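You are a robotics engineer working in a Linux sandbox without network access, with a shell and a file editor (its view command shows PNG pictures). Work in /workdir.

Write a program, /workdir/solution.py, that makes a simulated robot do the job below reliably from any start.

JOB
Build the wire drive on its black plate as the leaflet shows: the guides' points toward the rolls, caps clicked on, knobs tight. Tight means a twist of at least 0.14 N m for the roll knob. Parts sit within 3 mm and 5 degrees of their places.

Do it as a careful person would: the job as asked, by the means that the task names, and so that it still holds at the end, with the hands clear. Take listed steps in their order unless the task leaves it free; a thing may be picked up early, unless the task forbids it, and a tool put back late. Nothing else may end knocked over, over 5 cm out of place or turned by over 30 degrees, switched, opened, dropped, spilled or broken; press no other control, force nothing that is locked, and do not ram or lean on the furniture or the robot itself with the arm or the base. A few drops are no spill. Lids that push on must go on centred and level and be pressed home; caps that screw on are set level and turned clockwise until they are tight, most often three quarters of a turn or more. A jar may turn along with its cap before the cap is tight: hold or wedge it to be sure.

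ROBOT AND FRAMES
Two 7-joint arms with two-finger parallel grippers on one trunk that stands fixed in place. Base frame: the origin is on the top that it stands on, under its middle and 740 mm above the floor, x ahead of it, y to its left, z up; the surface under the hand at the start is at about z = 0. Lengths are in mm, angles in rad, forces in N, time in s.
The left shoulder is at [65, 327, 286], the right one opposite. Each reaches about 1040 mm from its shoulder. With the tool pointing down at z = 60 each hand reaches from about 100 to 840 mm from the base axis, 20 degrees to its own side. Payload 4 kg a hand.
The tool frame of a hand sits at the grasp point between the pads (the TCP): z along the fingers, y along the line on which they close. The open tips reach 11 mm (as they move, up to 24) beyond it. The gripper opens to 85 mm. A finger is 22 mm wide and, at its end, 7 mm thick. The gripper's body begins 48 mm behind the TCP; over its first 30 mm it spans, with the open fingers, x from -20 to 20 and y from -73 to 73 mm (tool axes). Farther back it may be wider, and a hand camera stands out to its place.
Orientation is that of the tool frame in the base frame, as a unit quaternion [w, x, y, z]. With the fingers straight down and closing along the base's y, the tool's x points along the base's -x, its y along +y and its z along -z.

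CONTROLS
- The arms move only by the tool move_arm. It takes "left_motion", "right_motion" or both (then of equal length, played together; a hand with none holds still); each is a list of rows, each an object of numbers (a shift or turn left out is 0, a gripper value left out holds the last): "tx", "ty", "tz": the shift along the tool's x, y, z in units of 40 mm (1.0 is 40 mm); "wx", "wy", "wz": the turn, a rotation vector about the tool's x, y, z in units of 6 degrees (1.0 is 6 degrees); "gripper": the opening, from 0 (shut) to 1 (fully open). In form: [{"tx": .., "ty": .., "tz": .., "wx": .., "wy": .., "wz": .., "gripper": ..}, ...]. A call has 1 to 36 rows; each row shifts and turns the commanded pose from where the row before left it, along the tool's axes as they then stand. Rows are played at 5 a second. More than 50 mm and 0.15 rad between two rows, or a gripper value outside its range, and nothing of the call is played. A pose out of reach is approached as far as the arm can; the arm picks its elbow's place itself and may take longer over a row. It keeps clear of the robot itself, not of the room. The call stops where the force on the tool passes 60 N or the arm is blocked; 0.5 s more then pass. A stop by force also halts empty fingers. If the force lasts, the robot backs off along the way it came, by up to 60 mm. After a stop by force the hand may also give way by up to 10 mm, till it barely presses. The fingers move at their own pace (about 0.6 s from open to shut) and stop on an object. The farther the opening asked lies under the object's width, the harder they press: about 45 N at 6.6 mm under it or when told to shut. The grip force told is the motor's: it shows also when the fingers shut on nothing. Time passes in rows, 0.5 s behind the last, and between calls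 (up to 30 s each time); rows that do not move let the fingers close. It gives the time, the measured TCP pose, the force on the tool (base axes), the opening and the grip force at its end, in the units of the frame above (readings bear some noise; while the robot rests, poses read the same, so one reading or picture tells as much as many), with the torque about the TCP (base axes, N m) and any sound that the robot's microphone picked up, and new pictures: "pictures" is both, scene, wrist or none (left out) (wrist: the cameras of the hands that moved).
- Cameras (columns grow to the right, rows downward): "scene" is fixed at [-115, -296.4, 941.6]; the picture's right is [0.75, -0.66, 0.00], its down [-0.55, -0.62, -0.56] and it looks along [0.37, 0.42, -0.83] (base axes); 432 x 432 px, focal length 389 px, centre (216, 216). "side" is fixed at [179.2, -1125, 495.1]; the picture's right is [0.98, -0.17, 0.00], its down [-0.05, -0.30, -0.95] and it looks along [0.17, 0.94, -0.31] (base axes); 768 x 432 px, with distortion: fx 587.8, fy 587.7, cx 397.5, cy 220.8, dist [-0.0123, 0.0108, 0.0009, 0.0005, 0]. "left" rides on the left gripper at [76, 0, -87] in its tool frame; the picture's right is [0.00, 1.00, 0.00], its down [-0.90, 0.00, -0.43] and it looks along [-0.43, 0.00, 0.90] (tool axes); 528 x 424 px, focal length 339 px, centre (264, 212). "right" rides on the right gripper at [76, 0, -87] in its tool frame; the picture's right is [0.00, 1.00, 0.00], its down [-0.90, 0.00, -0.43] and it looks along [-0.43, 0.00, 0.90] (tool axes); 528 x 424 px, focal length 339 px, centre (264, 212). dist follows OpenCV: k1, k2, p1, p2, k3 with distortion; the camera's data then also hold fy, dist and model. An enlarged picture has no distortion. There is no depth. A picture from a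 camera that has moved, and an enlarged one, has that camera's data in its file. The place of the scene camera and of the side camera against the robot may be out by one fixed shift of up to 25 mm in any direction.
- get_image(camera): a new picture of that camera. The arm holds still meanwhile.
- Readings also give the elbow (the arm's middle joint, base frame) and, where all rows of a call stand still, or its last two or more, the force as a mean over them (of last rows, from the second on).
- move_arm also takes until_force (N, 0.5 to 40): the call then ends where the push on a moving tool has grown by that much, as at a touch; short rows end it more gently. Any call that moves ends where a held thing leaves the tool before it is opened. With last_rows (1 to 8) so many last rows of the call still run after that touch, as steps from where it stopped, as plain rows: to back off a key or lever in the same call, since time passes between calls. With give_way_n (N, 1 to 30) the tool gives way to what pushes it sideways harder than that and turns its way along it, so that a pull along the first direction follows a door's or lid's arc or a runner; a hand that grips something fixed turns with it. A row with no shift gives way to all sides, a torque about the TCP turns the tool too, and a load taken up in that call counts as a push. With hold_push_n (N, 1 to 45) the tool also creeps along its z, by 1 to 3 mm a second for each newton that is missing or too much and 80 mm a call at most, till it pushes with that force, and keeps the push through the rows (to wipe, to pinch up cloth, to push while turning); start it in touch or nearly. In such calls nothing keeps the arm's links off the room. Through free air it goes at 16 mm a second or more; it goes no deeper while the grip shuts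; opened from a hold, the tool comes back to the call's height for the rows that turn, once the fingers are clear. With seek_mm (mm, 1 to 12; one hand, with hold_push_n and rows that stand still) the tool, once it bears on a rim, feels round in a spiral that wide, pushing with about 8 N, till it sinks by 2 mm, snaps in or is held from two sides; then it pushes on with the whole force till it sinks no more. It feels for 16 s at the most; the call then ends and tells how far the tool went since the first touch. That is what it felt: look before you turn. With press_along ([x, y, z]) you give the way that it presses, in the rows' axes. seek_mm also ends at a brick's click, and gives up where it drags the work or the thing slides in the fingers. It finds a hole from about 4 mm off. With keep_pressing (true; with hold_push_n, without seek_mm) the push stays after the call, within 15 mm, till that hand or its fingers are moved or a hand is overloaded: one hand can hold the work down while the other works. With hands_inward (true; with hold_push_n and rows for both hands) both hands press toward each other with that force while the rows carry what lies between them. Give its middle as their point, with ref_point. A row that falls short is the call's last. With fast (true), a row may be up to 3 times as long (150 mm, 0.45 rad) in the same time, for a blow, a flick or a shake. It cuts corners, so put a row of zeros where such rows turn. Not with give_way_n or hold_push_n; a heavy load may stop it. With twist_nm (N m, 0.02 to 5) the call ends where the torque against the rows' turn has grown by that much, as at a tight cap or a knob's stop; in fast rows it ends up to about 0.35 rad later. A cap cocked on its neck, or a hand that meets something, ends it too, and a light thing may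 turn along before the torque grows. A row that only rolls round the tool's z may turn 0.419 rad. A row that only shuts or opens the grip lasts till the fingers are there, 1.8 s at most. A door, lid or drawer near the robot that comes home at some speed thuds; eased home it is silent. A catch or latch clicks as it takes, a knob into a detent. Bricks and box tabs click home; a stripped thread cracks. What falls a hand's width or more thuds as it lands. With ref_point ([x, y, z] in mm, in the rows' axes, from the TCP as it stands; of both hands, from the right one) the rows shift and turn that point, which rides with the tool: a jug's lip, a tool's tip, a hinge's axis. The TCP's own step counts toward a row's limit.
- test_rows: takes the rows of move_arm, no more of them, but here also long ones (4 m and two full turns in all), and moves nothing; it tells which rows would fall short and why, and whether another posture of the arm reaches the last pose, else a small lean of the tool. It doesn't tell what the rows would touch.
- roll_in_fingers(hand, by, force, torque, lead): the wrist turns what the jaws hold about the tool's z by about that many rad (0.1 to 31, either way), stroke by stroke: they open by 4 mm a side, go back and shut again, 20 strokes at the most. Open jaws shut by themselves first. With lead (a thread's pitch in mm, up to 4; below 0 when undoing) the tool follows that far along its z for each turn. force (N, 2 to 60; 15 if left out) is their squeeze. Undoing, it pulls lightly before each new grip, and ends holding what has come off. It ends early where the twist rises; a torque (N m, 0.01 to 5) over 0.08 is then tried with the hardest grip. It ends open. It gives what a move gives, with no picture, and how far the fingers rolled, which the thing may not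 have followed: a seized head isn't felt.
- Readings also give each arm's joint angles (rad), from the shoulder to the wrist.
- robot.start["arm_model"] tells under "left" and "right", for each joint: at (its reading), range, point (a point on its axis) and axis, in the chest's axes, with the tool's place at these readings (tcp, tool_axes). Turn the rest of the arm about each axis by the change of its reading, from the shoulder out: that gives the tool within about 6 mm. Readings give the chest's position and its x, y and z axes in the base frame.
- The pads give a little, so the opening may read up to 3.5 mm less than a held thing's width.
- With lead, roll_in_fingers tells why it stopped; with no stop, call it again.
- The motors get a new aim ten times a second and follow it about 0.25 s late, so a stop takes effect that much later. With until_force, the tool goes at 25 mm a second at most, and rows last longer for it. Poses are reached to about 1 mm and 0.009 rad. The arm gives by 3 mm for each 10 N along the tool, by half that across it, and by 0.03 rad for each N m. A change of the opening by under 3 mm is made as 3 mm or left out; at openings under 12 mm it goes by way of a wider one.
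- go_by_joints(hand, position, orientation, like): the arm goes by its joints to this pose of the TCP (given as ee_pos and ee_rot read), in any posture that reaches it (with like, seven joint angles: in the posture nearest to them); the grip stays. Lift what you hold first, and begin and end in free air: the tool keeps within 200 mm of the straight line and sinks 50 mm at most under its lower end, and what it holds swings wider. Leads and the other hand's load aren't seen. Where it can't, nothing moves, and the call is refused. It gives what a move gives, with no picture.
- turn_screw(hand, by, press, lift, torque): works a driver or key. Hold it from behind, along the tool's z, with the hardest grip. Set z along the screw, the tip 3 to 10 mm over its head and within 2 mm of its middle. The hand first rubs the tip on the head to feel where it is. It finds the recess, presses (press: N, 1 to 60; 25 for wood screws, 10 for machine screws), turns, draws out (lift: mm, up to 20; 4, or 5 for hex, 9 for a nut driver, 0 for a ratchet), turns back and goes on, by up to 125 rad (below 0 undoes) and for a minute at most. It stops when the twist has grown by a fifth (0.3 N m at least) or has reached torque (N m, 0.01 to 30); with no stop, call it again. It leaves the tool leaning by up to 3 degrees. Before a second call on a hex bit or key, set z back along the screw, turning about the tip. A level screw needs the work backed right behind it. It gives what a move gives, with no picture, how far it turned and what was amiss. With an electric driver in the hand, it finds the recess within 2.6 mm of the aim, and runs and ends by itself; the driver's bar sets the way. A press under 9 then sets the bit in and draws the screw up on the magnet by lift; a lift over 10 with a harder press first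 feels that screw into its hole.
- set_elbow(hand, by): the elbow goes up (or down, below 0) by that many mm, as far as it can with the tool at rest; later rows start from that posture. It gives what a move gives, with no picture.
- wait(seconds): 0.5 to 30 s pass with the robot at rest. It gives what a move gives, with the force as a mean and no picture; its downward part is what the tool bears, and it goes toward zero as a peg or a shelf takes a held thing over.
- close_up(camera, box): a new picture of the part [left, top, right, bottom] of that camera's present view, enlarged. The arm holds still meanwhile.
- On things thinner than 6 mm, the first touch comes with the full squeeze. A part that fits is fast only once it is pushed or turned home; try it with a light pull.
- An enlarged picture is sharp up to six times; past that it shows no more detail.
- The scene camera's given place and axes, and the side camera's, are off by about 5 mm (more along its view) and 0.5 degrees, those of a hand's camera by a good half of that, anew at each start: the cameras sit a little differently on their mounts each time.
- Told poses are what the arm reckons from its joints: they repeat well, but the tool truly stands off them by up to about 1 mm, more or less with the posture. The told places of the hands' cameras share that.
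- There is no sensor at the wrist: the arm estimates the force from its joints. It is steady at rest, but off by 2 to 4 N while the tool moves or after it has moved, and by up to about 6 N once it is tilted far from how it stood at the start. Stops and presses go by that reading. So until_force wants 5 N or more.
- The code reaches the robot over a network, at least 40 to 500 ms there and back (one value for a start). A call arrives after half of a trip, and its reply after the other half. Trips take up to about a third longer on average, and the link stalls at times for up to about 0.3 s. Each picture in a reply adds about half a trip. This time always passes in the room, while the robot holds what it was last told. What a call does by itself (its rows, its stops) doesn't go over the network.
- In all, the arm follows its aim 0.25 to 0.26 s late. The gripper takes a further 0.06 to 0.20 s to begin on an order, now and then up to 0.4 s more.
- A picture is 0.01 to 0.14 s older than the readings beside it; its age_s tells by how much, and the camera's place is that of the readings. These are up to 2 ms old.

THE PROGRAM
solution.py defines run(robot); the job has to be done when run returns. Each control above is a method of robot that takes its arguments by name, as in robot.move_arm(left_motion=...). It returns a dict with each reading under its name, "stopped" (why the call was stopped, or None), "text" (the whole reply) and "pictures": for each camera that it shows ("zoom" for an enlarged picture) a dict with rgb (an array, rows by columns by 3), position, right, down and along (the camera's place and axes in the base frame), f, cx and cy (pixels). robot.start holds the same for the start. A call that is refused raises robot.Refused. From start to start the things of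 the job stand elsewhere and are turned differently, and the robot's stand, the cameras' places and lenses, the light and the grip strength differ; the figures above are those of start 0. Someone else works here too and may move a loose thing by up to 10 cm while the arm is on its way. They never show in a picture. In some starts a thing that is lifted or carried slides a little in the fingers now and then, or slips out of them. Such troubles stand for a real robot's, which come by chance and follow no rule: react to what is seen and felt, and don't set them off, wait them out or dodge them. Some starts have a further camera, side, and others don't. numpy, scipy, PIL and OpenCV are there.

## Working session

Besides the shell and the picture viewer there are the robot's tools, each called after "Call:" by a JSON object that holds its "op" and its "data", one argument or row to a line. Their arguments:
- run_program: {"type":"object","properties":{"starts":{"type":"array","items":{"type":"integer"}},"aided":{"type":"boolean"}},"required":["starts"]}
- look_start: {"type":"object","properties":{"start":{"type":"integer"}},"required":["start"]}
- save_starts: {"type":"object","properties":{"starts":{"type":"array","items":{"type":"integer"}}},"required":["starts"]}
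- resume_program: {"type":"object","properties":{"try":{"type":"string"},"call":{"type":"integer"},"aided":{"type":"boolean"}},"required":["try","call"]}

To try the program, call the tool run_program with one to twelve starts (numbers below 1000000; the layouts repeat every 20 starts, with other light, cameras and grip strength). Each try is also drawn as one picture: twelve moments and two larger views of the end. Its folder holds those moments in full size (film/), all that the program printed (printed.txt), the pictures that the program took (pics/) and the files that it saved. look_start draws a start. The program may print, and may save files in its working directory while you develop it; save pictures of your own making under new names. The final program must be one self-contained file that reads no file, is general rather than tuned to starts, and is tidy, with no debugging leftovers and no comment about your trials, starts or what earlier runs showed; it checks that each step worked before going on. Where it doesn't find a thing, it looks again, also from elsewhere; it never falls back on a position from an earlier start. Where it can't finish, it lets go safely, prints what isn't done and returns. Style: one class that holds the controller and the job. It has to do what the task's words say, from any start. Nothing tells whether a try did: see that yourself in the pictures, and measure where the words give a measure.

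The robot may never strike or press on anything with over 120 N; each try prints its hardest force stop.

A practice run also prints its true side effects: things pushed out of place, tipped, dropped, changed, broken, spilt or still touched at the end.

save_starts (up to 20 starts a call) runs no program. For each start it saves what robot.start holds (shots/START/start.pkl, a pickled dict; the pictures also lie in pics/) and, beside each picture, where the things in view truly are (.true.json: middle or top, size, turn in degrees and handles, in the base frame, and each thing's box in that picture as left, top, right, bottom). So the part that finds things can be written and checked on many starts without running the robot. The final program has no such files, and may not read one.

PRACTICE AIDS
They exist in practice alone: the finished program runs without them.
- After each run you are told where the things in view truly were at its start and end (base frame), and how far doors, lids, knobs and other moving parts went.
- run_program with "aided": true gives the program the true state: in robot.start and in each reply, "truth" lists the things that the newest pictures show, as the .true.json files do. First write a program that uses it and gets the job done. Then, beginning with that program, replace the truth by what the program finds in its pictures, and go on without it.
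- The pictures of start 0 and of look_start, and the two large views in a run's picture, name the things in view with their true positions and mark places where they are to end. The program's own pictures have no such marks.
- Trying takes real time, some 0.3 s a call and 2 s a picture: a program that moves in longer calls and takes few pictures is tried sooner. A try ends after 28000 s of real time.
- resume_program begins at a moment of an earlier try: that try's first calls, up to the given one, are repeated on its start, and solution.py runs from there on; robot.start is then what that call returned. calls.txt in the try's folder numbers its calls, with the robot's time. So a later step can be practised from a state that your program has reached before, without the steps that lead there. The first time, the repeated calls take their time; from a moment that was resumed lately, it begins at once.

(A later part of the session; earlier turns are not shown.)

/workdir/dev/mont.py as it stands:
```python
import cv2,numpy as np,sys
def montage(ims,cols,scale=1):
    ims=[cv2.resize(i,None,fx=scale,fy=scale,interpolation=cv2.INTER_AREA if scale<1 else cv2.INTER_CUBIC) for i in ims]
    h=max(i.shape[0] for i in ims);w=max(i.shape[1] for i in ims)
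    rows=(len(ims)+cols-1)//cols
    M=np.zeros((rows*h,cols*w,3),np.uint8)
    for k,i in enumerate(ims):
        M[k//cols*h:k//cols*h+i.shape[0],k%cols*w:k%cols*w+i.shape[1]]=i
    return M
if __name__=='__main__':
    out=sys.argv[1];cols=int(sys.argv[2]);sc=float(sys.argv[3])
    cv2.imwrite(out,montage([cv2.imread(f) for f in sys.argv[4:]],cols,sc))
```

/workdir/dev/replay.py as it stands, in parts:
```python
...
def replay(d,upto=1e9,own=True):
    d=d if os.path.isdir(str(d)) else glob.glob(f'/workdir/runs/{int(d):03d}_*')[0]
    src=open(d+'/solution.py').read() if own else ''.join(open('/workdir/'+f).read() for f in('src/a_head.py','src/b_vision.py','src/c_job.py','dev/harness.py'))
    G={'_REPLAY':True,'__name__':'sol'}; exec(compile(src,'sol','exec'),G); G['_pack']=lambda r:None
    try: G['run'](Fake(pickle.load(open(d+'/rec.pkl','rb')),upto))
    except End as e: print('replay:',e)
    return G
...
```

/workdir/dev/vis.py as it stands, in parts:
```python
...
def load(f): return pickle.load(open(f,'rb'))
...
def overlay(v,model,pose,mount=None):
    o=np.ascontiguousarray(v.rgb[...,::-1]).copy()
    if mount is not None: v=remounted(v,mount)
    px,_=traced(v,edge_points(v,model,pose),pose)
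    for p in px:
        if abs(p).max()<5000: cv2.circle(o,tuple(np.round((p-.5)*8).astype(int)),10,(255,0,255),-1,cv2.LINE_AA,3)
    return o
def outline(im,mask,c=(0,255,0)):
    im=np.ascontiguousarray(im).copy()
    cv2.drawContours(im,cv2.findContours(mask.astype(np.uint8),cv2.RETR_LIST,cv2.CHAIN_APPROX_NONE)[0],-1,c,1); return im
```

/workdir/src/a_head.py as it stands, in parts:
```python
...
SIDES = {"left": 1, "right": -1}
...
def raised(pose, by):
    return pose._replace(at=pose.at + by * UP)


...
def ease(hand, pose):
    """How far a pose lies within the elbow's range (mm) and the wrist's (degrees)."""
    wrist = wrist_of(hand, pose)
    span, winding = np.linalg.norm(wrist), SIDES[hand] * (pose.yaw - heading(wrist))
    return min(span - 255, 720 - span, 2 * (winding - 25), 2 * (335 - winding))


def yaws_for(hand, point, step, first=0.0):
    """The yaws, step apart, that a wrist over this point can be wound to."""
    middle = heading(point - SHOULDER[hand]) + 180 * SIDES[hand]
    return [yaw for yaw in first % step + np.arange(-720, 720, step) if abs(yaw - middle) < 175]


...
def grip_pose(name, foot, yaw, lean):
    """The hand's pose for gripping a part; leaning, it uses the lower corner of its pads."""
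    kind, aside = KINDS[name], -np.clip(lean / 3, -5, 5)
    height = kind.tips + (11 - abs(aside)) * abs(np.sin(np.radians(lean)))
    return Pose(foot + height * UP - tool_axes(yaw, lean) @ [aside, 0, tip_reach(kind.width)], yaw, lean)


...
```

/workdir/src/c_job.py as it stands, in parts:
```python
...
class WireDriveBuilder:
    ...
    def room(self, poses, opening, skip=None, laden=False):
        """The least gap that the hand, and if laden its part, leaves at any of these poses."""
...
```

```bash
cd /workdir; sed -n 752,784p runs/013_start1/log.txt | cut -c1-200; cat >> dev/replay.py <<'E'
def fits_of(d,upto=1e9):
    import io,contextlib
    d=d if os.path.isdir(str(d)) else '/workdir/runs/'+d
    with contextlib.redirect_stdout(io.StringIO()): G=replay(d,upto)
    out=[]
    for f in G['_FITS']:
        f=dict(f); f['views']=[{k:v for k,v in vars(x).items() if k not in('colours','hidden')} for x in f['views']]; out.append(f)
    return out
if __name__=='__main__':
    for d in sys.argv[1:]: pickle.dump([f for f in fits_of(d)],open(f'/workdir/data/fits_{d}.pkl','wb'))
E
(python3 dev/replay.py 013_start1 013_start3 & python3 dev/replay.py 013_start2 013_start4; wait); ls -la data; df -h /workdir | tail -1; cat > /tmp/o4.py <<'E'
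exec(open('/workdir/dev/vis.py').read())
ims=[]
for spec in sys.argv[1:]:
    run,ns=spec.split(':'); F=load(f'data/fits_{run}.pkl')
    for f in F:
        if str(f['n']) in ns.split(',') and f['name']!='plate':
            v=SimpleNamespace(**f['views'][0]); print(run,f['n'],f['name'],f['state'][:6],f['share'])
            ims.append(outline(overlay(v,partial(part_edges,f['name']),f['state'][:6]),v.fingers))
cv2.imwrite('/tmp/m.png',montage(ims,3,1.1))
E
python3 /tmp/o4.py 013_start1:359,367 013_start2:253
```

```text
 356  625.8       > move r 4  [267.7 314.3 120.3] F [-0.2 -0.1 1.3] w 16.0 j 1.3 1.1 0.1 0.7 -0.0 1.4 -1.9 
 356  625.8       = True
 356  625.8     = H(outlet guide,[-0.17 -0.   51.2 ],l-0.1,t360.0,w16.0)
 356  625.8   FIT outlet guide
 356  625.8     LINE_UP outlet guide
 356  625.8       TRAVEL P(394.0,-84.6,159.2,y-270.2,l-0.1)
 357  630.4         > move r 19  [395.7 -84.5 158.2] F [0.3 0.2 0.6] w 16.0 j 0.8 0.4 0.3 1.8 -0.2 0.9 -2.0 
 358  630.4       > get_image
 358  630.4       MEASURE_HOLD view
 359  630.4         > close_up
 359  630.4         fit_edges outlet guide [  0.67   0.21 -51.15 360.     0.     0.14] d [0.5  0.21 0.05 0.   0.   0.03] share 0.61
 359  630.4         fit_edges outlet guide [ 11.75   0.84 -60.15 360.     0.    -4.08] d [-0.21  0.24 -0.1   0.    0.    0.81] share 0.83
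 359  630.4         = H(outlet guide,[-11.75   0.84  60.15],l4.1,t360.0,w16.0)
 359  630.4       LOCATE_PLATE view
 359  630.4         fit_edges plate [376.69  -9.77  50.   -90.28   0.     0.  ] d [ 0.43 -0.36  0.   -0.06] share 0.87
 359  630.4         = [ 0.43 -0.36  0.   -0.06]
 359  630.4       = P(395.1,-92.2,110.8,y-270.3,l4.1)
 359  630.4     PUSH_HOME P(395.1,-92.2,110.8,y-270.3,l4.1) outlet guide
 360  632.9       > move r 3  [395.3 -91.6 133.6] F [-0.2 -0.2 0.8] w 16.0 j 0.9 0.5 0.3 1.9 -0.1 0.9 -2.1 
 361  634.2       > move r 3  [394.7 -92.4 129.0] F [-0.5 0.0 1.2] w 16.0 j 0.9 0.5 0.3 1.9 -0.1 0.8 -2.1 
 362  636.1       > move r 3 {'until_force': 8} [395.1 -92.2 110.3] F [-1.2 0.2 0.8] w 16.0 j 0.9 0.5 0.3 1.9 -0.1 0.8 -2.1 
 363  638.5       > move r 8 {'hold_push_n': 12} [395.6 -92.0 109.5] F [-2.7 0.4 10.9] w 16.0 j 0.9 0.5 0.3 1.9 -0.1 0.8 -2.1 
 363  638.5       = True
 364  640.5     > move r 1  [395.6 -92.1 109.6] F [-1.1 0.6 0.3] w 23.5 j 0.9 0.5 0.3 1.9 -0.1 0.8 -2.1 
 365  642.0     > move r 4  [395.0 -92.9 166.3] F [-1.2 -0.6 -0.1] w 23.5 j 0.9 0.4 0.3 1.8 -0.1 1.0 -2.1 
 365  642.0     CONFIRM outlet guide
 366  642.0       > get_image
 367  642.0       > close_up
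 367  642.0       fit_edges outlet guide [394.23 -84.    50.17  88.68   0.     0.  ] d [ 0.25  0.38  0.17 -1.1   0.    0.  ] share 0.47
 367  642.0       = False
 367  642.0 INSTALL left cap
 367  642.0   PICK cap right P(555.9,-329.9,27.3,y-270.0,l0.0) 27 <cap [ 555.9 -329.9]>
 368  644.6     > move r 1  [395.1 -92.9 166.0] F [-1.1 -0.5 0.1] w 36.7 j 0.9 0.4 0.3 1.8 -0.1 1.0 -2.1 
total 352496
drwxr-xr-x  2 agent agent     4096 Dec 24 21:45 .
drwxr-xr-x 10 agent agent     4096 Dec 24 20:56 ..
-rw-r--r--  1 agent agent 56228661 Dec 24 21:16 fits_012.pkl
-rw-r--r--  1 agent agent 70805835 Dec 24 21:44 fits_013_start1.pkl
-rw-r--r--  1 agent agent 68115510 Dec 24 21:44 fits_013_start2.pkl
-rw-r--r--  1 agent agent 68115512 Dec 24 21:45 fits_013_start3.pkl
-rw-r--r--  1 agent agent 48398181 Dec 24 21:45 fits_013_start4.pkl
-rw-r--r--  1 agent agent 49278242 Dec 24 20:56 views_011.pkl
/dev/vda        252G  2.5G   79G   4% /
013_start1 359 outlet guide [  0.67   0.21 -51.15 360.     0.     0.14] 0.6111111111111112
013_start1 359 outlet guide [ 11.75   0.84 -60.15 360.     0.    -4.08] 0.8260869565217391
013_start1 367 outlet guide [394.23 -84.    50.17  88.68   0.     0.  ] 0.47435897435897434
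```

View /tmp/m.png

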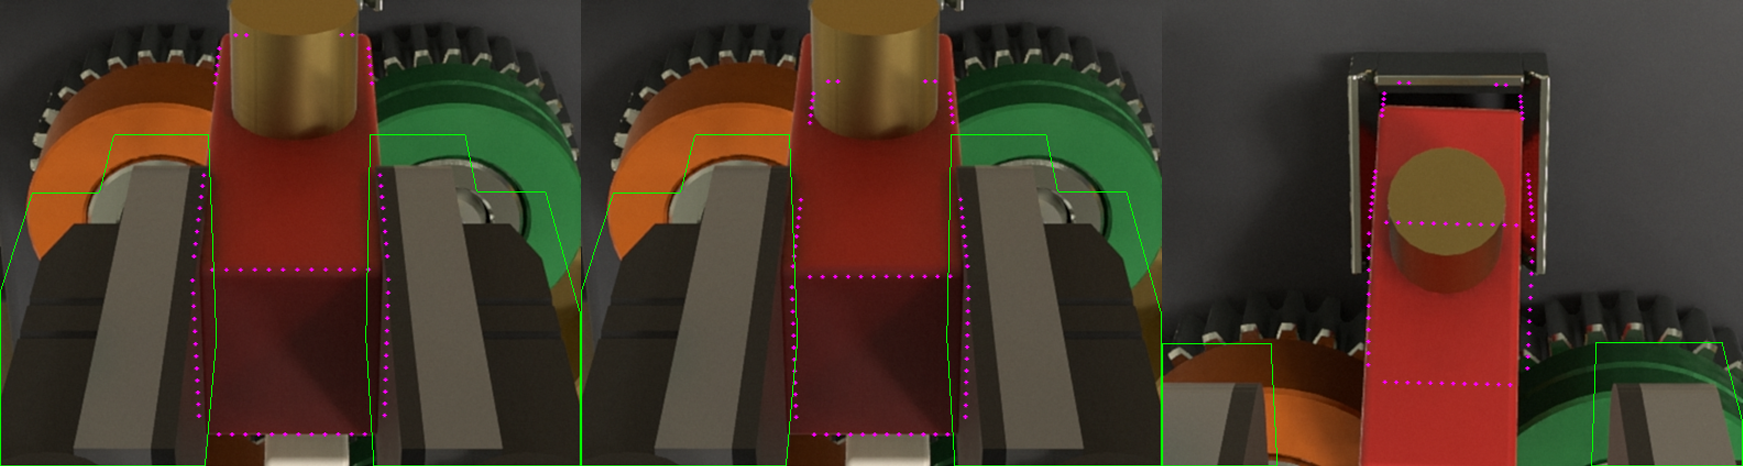

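```bash
cd /workdir; ls runs/013_start4/pics | grep png | tr '\n' ' ' | tail -c 560; cat > /tmp/t6.py <<'E'
import sys; sys.path.insert(0,'/workdir/dev')
from replay import *
G=replay('/workdir/runs/013_start4',326); b=G['_B']; globals().update({k:v for k,v in G.items() if not k.startswith('__')})
print(b.plate,b.leaflet,b.loose)
pickle.dump({k:v for k,v in vars(b).items() if k not in('robot','built','hold')},open('/tmp/b4.pkl','wb'))
part=[p for p in b.loose if p.name=='outlet guide'][0]
for hand in SIDES:
  for lean in (0,12,22,30,38):
    print(hand,lean,[(int(yaw),round(ease(hand,p)),round(b.room([raised(p,z) for z in (0,15,35,70)],26,part),1)) for yaw in yaws_for(hand,part.foot,15,part.yaw) for p in [grip_pose(part.name,part.foot,yaw,lean)] if b.room([raised(p,z) for z in (0,15,35,70)],26,part)>-8 and ease(hand,p)>-20])
E
python3 /tmp/t6.py | cut -c1-600; python3 dev/mont.py /tmp/m.png 2 1.3 runs/013_start4/pics/369_left.png runs/013_start4/pics/372_left.png
```

```text
png 288_zoom.png 296_right.png 297_zoom.png 303_left.png 304_zoom.png 312_left.png 313_zoom.png 320_left.png 322_zoom.png 325_left.png 326_zoom.png 333_left.png 334_zoom.png 342_left.png 343_zoom.png 347_left.png 348_zoom.png 356_left.png 357_zoom.png 364_left.png 365_zoom.png 369_left.png 370_zoom.png 372_left.png 377_left.png 380_left.png 383_left.png 386_left.png 390_right.png 393_right.png 397_right.png 400_right.png 404_left.png 407_left.png 411_left.png 414_left.png 417_left.png 421_right.png 425_right.png 428_right.png 431_right.png 434_right.png Starting over with the drive gear: the fingers missed the drive gear.
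Starting over with the back right gear: the hand can't get to the roll gear.
Starting over with the outlet guide: the fingers missed the outlet guide.
replay: end
[377.73  -9.4   50.   -90.19] [538.    9.    0.  -87.5] [namespace(votes=Counter({'cap': np.float64(1.6056053086352458)}), foot=array([ 451.21, -250.04,    0.  ]), error=np.float64(2.7187121934077627), yaw=None, name='cap'), namespace(votes=Counter({'knob': np.float64(4.371222295870469)}), foot=array([495.09, -66.23,   0.  ]), error=np.float64(3.0449900708499267), yaw=None, name='knob'), namespace(votes=Counter({'knob': np.float64(1.065571506328213)}), foot=array([ 275.99, -240.58,    0.  ]), error=np.float64(3.8849903592619186), yaw=None, name='knob'), namespace(votes=Counter({'cap': np.float
left 0 [(-8, 5, np.float64(-1.7)), (6, 35, np.float64(-1.6)), (21, 65, np.float64(-1.1)), (36, 95, np.float64(-4.9)), (141, 211, np.float64(-5.3)), (156, 211, np.float64(-1.5)), (171, 211, np.float64(-1.7)), (186, 211, np.float64(-1.6)), (201, 195, np.float64(-1.1)), (216, 165, np.float64(-4.9))]
left 12 [(-8, -1, np.float64(-1.1)), (6, 26, np.float64(-0.7)), (21, 54, np.float64(-3.8)), (36, 82, np.float64(-6.3)), (141, 189, np.float64(-6.2)), (156, 191, np.float64(-2.0)), (171, 197, np.float64(-0.7)), (186, 208, np.float64(-1.1)), (201, 181, np.float64(-1.7)), (216, 150, np.float64(-5.4)), (231, 120, np.float64(-7.4))]
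left 22 [(-8, -5, np.float64(-0.9)), (6, 20, np.float64(-0.3)), (21, 45, np.float64(-3.4)), (36, 71, np.float64(-6.0)), (156, 136, np.float64(-7.2)), (171, 150, np.float64(-1.0)), (186, 172, np.float64(-0.9)), (201, 168, np.float64(-4.1)), (216, 137, np.float64(-6.1))]
left 30 [(-8, -8, np.float64(-0.9)), (6, 15, np.float64(-1.3)), (21, 39, np.float64(-2.2)), (36, 64, np.float64(-5.0)), (51, 90, np.float64(-6.8)), (171, 115, np.float64(-6.4)), (186, 147, np.float64(-3.2)), (201, 158, np.float64(-6.4))]
left 38 [(36, 58, np.float64(-3.8)), (51, 83, np.float64(-5.7)), (186, 126, np.float64(-5.6))]
right 0 [(-218, 150, np.float64(-5.3)), (-203, 170, np.float64(-1.5)), (-188, 170, np.float64(-1.7)), (-173, 170, np.float64(-1.6)), (-158, 170, np.float64(-1.1)), (-143, 170, np.float64(-4.9)), (-38, 110, np.float64(-5.3)), (-23, 80, np.float64(-1.5)), (-8, 50, np.float64(-1.7)), (6, 20, np.float64(-1.6)), (21, -10, np.float64(-1.1))]
right 12 [(-218, 136, np.float64(-6.2)), (-203, 167, np.float64(-2.0)), (-188, 198, np.float64(-0.7)), (-173, 223, np.float64(-1.1)), (-158, 231, np.float64(-1.7)), (-143, 229, np.float64(-5.4)), (-128, 230, np.float64(-7.4)), (-38, 97, np.float64(-6.5)), (-23, 69, np.float64(-4.1)), (-8, 41, np.float64(-1.1)), (6, 13, np.float64(-0.7)), (21, -14, np.float64(-3.8))]
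right 22 [(-203, 155, np.float64(-7.2)), (-188, 187, np.float64(-1.0)), (-173, 200, np.float64(-0.9)), (-158, 182, np.float64(-4.1)), (-143, 173, np.float64(-6.1)), (-38, 87, np.float64(-6.2)), (-23, 60, np.float64(-3.7)), (-8, 33, np.float64(-0.9)), (6, 8, np.float64(-0.3)), (21, -17, np.float64(-3.4))]
right 30 [(-188, 178, np.float64(-6.4)), (-173, 169, np.float64(-3.2)), (-158, 143, np.float64(-6.4)), (-53, 106, np.float64(-7.1)), (-38, 79, np.float64(-5.2)), (-23, 53, np.float64(-2.6)), (-8, 29, np.float64(-0.9)), (6, 5, np.float64(-1.3)), (21, -19, np.float64(-2.2))]
right 38 [(-173, 142, np.float64(-5.6)), (-53, 99, np.float64(-5.9)), (-38, 73, np.float64(-4.1))]
```

View /tmp/m.png

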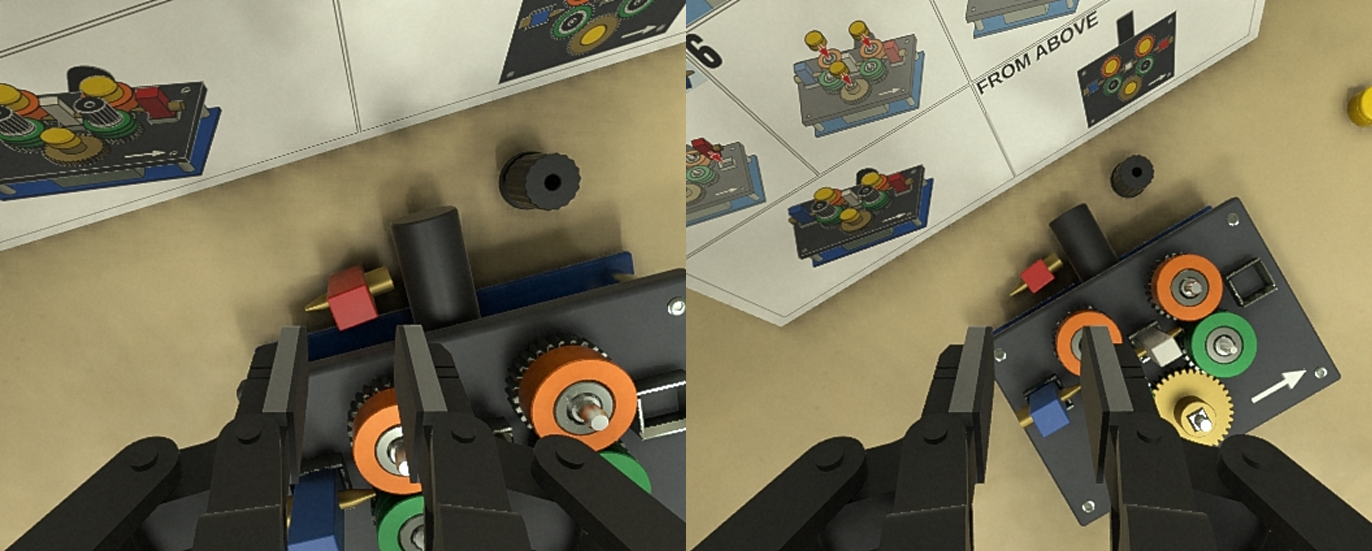

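```bash
cd /workdir; ls; ls runs dev src data; wc -l src/*; cat dev/build.sh; cat src/a_head.py
```

```text
__pycache__
data
dev
pics
runs
shots
solution.py
src
start0
data:
fits_012.pkl
fits_013_start1.pkl
fits_013_start2.pkl
fits_013_start3.pkl
fits_013_start4.pkl
views_011.pkl

dev:
base.py
build.sh
det.py
fitplate0.py
fitplate0b.py
fitplate1.py
geo.py
harness.py
m1.png
m2.png
mont.py
overlay.py
p0.npz
p1.npz
p1_0.npz
p1_1.npz
p1_2.npz
p1_3.npz
replay.py
vis.py

runs:
002_start0
003_start0
004_start0
005_start0
006_start0
007_start0
008_start19
009_start19
010_start0
011_start0
012_start0
013_start1
013_start2
013_start3
013_start4

src:
a_head.py
b_vision.py
c_job.py
  231 src/a_head.py
  423 src/b_vision.py
  547 src/c_job.py
 1201 total
#!/bin/bash
# dev/build.sh [final | extra-file]
cd /workdir
cat src/a_head.py src/b_vision.py src/c_job.py > solution.py
if [ "$1" != final ]; then cat dev/harness.py $1 >> solution.py; fi
python3 -m py_compile solution.py && wc -l solution.py
"""Builds the wire drive on its plate, in the order of the leaflet.

The hand cameras find the plate, the leaflet and the loose parts. Each part is
looked at closely, gripped, measured again in the fingers above its place and
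pushed home. Lengths are in mm and angles in degrees unless noted.
"""
import itertools
from collections import Counter, namedtuple
from functools import partial
from types import SimpleNamespace

import cv2
import numpy as np
from scipy import ndimage
from scipy.spatial.transform import Rotation

# ------------------------------------------------------------------ the kit

# body: the upright cylinders (radius, top) that make up a part's outline;
# reach: the radius it takes up on the table; width: what the fingers close on
# (for a guide, across its flat sides); tips: the fingertips' height over its foot;
# period: the turn after which it fits again, 0 if it fits at any.
Kind = namedtuple("Kind", "colour body reach width tips period")
KINDS = {
    "drive gear": Kind("brass", ((26.5, 10), (11, 24)), 27, 21.8, 12.5, 90),
    "roll gear": Kind("grey", ((20.5, 10), (11, 24)), 21, 21.8, 12.5, 0),
    "plain roll": Kind("orange", ((20, 13),), 20, 40, 3.5, 0),
    "grooved roll": Kind("green", ((20, 13),), 20, 40, 3.5, 0),
    "inlet guide": Kind("blue", ((10, 42),), 26, 16, 27, 360),
    "middle guide": Kind("grey", ((7.7, 42),), 20, 12, 27, 180),
    "outlet guide": Kind("red", ((10, 42),), 26, 16, 27, 360),
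    "cap": Kind("yellow", ((13.5, 15),), 14, 27, 4, 0),
    "knob": Kind("grey", ((14, 3), (12.5, 28)), 14, 25, 17, 0),
}
THREAD, PITCH = 5.5, 1.0  # how far a knob is screwed down, and how far for each turn
TIGHT = 0.22              # N m; the job asks for 0.14 at least

# The plate's frame: origin in the middle of its top, x along the arrow, y toward
# the motor. A place gives the part's foot when it is home, the height at which
# it first meets the plate, and for a guide the way that its point faces.
Place = namedtuple("Place", "name kind x y z entry facing")
PLATE_TOP = 50.0
FRONT, BACK, WIRE, SHAFT = -2.45, 38.5, 18.0, -33.8
PLACES = (
    Place("drive gear", "drive gear", 0, SHAFT, 0, 33, 0),
    Place("front left gear", "roll gear", -35, FRONT, 0, 36, 0),
    Place("front right gear", "roll gear", 35, FRONT, 0, 36, 0),
    Place("back left gear", "roll gear", -35, BACK, 0, 33, 0),
    Place("back right gear", "roll gear", 35, BACK, 0, 33, 0),
    Place("left plain roll", "plain roll", -35, BACK, 10, 33, 0),
    Place("right plain roll", "plain roll", 35, BACK, 10, 33, 0),
    Place("left grooved roll", "grooved roll", -35, FRONT, 10, 36, 0),
    Place("right grooved roll", "grooved roll", 35, FRONT, 10, 36, 0),
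    Place("inlet guide", "inlet guide", -74.9, WIRE, 0, 14, 0),
    Place("middle guide", "middle guide", 0, WIRE, 0, 14, 0),
    Place("outlet guide", "outlet guide", 74.9, WIRE, 0, 14, 180),
    Place("left cap", "cap", -35, BACK, 24, 33, 0),
    Place("right cap", "cap", 35, BACK, 24, 33, 0),
    Place("drive gear's cap", "cap", 0, SHAFT, 24, 33, 0),
    Place("left knob", "knob", -35, FRONT, 24, 36, 0),
    Place("right knob", "knob", 35, FRONT, 24, 36, 0),
)
ARROW = ((80.1, -51.9), (65.75, -45.75), (65.75, -50.35), (39.9, -50.35),
         (39.9, -53.45), (65.75, -53.45), (65.75, -58.05))
PLATE_BOXES = (((-103, -73, -50), (103, 73, 1)), ((-17, 60, -50), (17, 118, -11)))  # the housing, the motor
LEAFLET = (210.0, 139.0, 266.0)  # half its width; how far back and up its top edge is

# ---------------------------------------------------------------- the robot

SIDES = {"left": 1, "right": -1}
SHOULDER = {hand: np.array([60.0, 330.0 * side, 285.7]) for hand, side in SIDES.items()}
WRIST_TO_TCP = 309.5
# The robot's own feet on the table, as upright cylinders (x, y, radius, top).
ROBOT_FEET = ((60, 330, 50, 330), (60, -330, 50, 330), (0, 0, 50, 330), (52, 0, 32, 105))
# Rounds of spots (x, y on a hand's own side, yaw) from above which the table is searched.
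SCANS = (((300, 450, 180), (520, 380, 135), (400, 0, 90), (250, 130, 90)),
         ((150, 520, 150), (450, 500, 100), (560, 200, 200), (330, 200, 220), (120, 100, 30)))
HOVER = 70.0  # a hand looks at a part from this far above its grip
HIGH = 345.0  # at this height a hand is clear of everything on the table
UP = np.array([0.0, 0.0, 1.0])

# A hand's pose: the TCP, the turn about the vertical (unwrapped, so that it tells
# the wrist's winding) and the lean about the line on which the fingers close.
Pose = namedtuple("Pose", "at yaw lean")

# A part in the fingers: its foot in the tool's frame, the hand's lean at which it
# stands upright, its yaw less the hand's, and the opening that it keeps.
Hold = namedtuple("Hold", "name foot lean twist width")


def turned(axis, degrees):
    c, s = np.cos(np.radians(degrees)), np.sin(np.radians(degrees))
    return np.array({"x": [[1, 0, 0], [0, c, -s], [0, s, c]],
                     "y": [[c, 0, s], [0, 1, 0], [-s, 0, c]],
                     "z": [[c, -s, 0], [s, c, 0], [0, 0, 1]]}[axis], float)


def tool_axes(yaw, lean):
    return turned("z", yaw) @ turned("y", lean + 180)


def wrapped(degrees, period=360):
    return (degrees + period / 2) % period - period / 2


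def heading(vector):
    return np.degrees(np.arctan2(vector[1], vector[0]))


def unit(vectors):
    return vectors / (np.linalg.norm(vectors, axis=-1, keepdims=True) + 1e-12)


def tip_reach(opening):
    """How far the fingertips stand beyond the TCP."""
    return 24.0 - 13.0 * ((opening - 10.0) / 75.0) ** 2


def finger_balls(opening, side):
    """Balls (x, y, z, radius) that fill one finger, in the tool's frame."""
    y, z = opening / 2, tip_reach(opening)
    balls = [(x, y + 3.8, z - d, 3.8) for x in (-7.2, 0, 7.2) for d in (3.8, 12, 22, 33)]
    balls += [(x, y + 8, z - d, 5.5) for x in (-3, 3) for d in (12, 22, 32)]
    balls += [(0, y + 16, z - 52, 18), (0, 53, -66, 20), (0, 20, -70, 22)]
    return np.array(balls, float) * [1, side, 1, 1]


def hand_balls(opening):
    """Balls that fill the whole hand with its cameras, up to the wrist."""
    body = [(0, 0, z, 46) for z in range(-120, -340, -40)]
    body += [(84, 0, -102, 26), (55, 0, -116, 18), (-44, 0, -116, 30),
             (58, -28, -164, 28), (58, 28, -164, 28)]
    return np.vstack([finger_balls(opening, 1), finger_balls(opening, -1), body])


def finger_solids(opening):
    """The corners of boxes that cover both fingers, in the tool's frame."""
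    y, z = opening / 2, tip_reach(opening)
    boxes = [box_corners((-11.5, y, z - 40), (11.5, y + 8.5, z + 0.5)),
             box_corners((-9, y + 4, z - 50), (9, y + 15, z - 5)),
             box_corners((-14, y + 2, z - 64), (14, y + 26, z - 42)),
             np.vstack([box_corners((-18, y + 1, z - 62), (18, y + 28, z - 52)),
                        box_corners((-18, min(y, 4), -80), (18, 72, -66))])]
    return [box * [1, side, 1] for box in boxes for side in (1, -1)]


def box_corners(low, high):
    return np.array(list(itertools.product(*zip(low, high))), float)


def cylinder_corners(foot, radius, top):
    angles = np.linspace(0, 2 * np.pi, 16, endpoint=False)
    return foot + np.array([(radius * np.cos(a), radius * np.sin(a), z) for a in angles for z in (0, top)])


def placed(frame, points):
    """Points of an upright frame (x, y, z, yaw) in the base frame."""
    return np.asarray(points, float) @ turned("z", frame[3]).T + frame[:3]


def raised(pose, by):
    return pose._replace(at=pose.at + by * UP)


def wrist_of(hand, pose):
    """The middle of the wrist, from the shoulder."""
    return pose.at - WRIST_TO_TCP * tool_axes(pose.yaw, pose.lean)[:, 2] - SHOULDER[hand]


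def ease(hand, pose):
    """How far a pose lies within the elbow's range (mm) and the wrist's (degrees)."""
    wrist = wrist_of(hand, pose)
    span, winding = np.linalg.norm(wrist), SIDES[hand] * (pose.yaw - heading(wrist))
    return min(span - 255, 720 - span, 2 * (winding - 25), 2 * (335 - winding))


def yaws_for(hand, point, step, first=0.0):
    """The yaws, step apart, that a wrist over this point can be wound to."""
    middle = heading(point - SHOULDER[hand]) + 180 * SIDES[hand]
    return [yaw for yaw in first % step + np.arange(-720, 720, step) if abs(yaw - middle) < 175]


def in_steps(poses):
    """The poses after the first, with as many between them as the rows' limits ask for."""
    path = []
    for a, b in zip(poses, poses[1:]):
        size = max(np.linalg.norm(b.at - a.at) / 40, np.hypot(b.yaw - a.yaw, b.lean - a.lean) / 7.5)
        count = int(np.ceil(size - 1e-3))
        path += [Pose(*(p + (q - p) * (k + 1) / count for p, q in zip(a, b))) for k in range(count)]
    return path or [poses[-1]]


def in_between(poses):
    """The poses, with two more between each pair."""
    return [Pose(*(p + (q - p) * k / 3 for p, q in zip(a, b))) for a, b in zip(poses, poses[1:]) for k in (1, 2, 3)]


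def lifted(hand, pose, height):
    """The pose raised to at least this height, and drawn in where the arm is too short for that."""
    pose = raised(pose, max(0.0, height - pose.at[2]))
    wrist = wrist_of(hand, pose)
    excess = np.hypot(*wrist[:2]) - np.sqrt(max(722 ** 2 - wrist[2] ** 2, 0))
    return pose._replace(at=pose.at - max(excess, 0) * unit(wrist * [1, 1, 0]))


def route(hand, start, goal, height):
    """A way up to this height, round the shoulder and down to the goal."""
    ends = []
    for pose in (start, goal):
        wrist = wrist_of(hand, lifted(hand, pose, height))
        ends.append(np.array([np.hypot(*wrist[:2]), heading(wrist), wrist[2], pose.yaw, pose.lean]))
    change = abs(ends[1] - ends[0])
    sweep = np.radians(change[1]) * max(ends[0][0], ends[1][0])
    count = int(max(np.linalg.norm([change[0], sweep, change[2]]) / 38, np.hypot(*change[3:]) / 7.4)) + 2
    crossing = []
    for radius, azimuth, z, yaw, lean in np.linspace(*ends, count):
        wrist = SHOULDER[hand] + turned("z", azimuth) @ [radius, 0, z]
        crossing.append(Pose(wrist + WRIST_TO_TCP * tool_axes(yaw, lean)[:, 2], yaw, lean))
    return in_steps([start, *crossing, goal])


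def grip_pose(name, foot, yaw, lean):
    """The hand's pose for gripping a part; leaning, it uses the lower corner of its pads."""
    kind, aside = KINDS[name], -np.clip(lean / 3, -5, 5)
    height = kind.tips + (11 - abs(aside)) * abs(np.sin(np.radians(lean)))
    return Pose(foot + height * UP - tool_axes(yaw, lean) @ [aside, 0, tip_reach(kind.width)], yaw, lean)


def carry_pose(hold, foot, yaw):
    """The hand's pose, at this yaw, that has the held part upright on this spot."""
    return Pose(foot - tool_axes(yaw, hold.lean) @ hold.foot, yaw, hold.lean)
```

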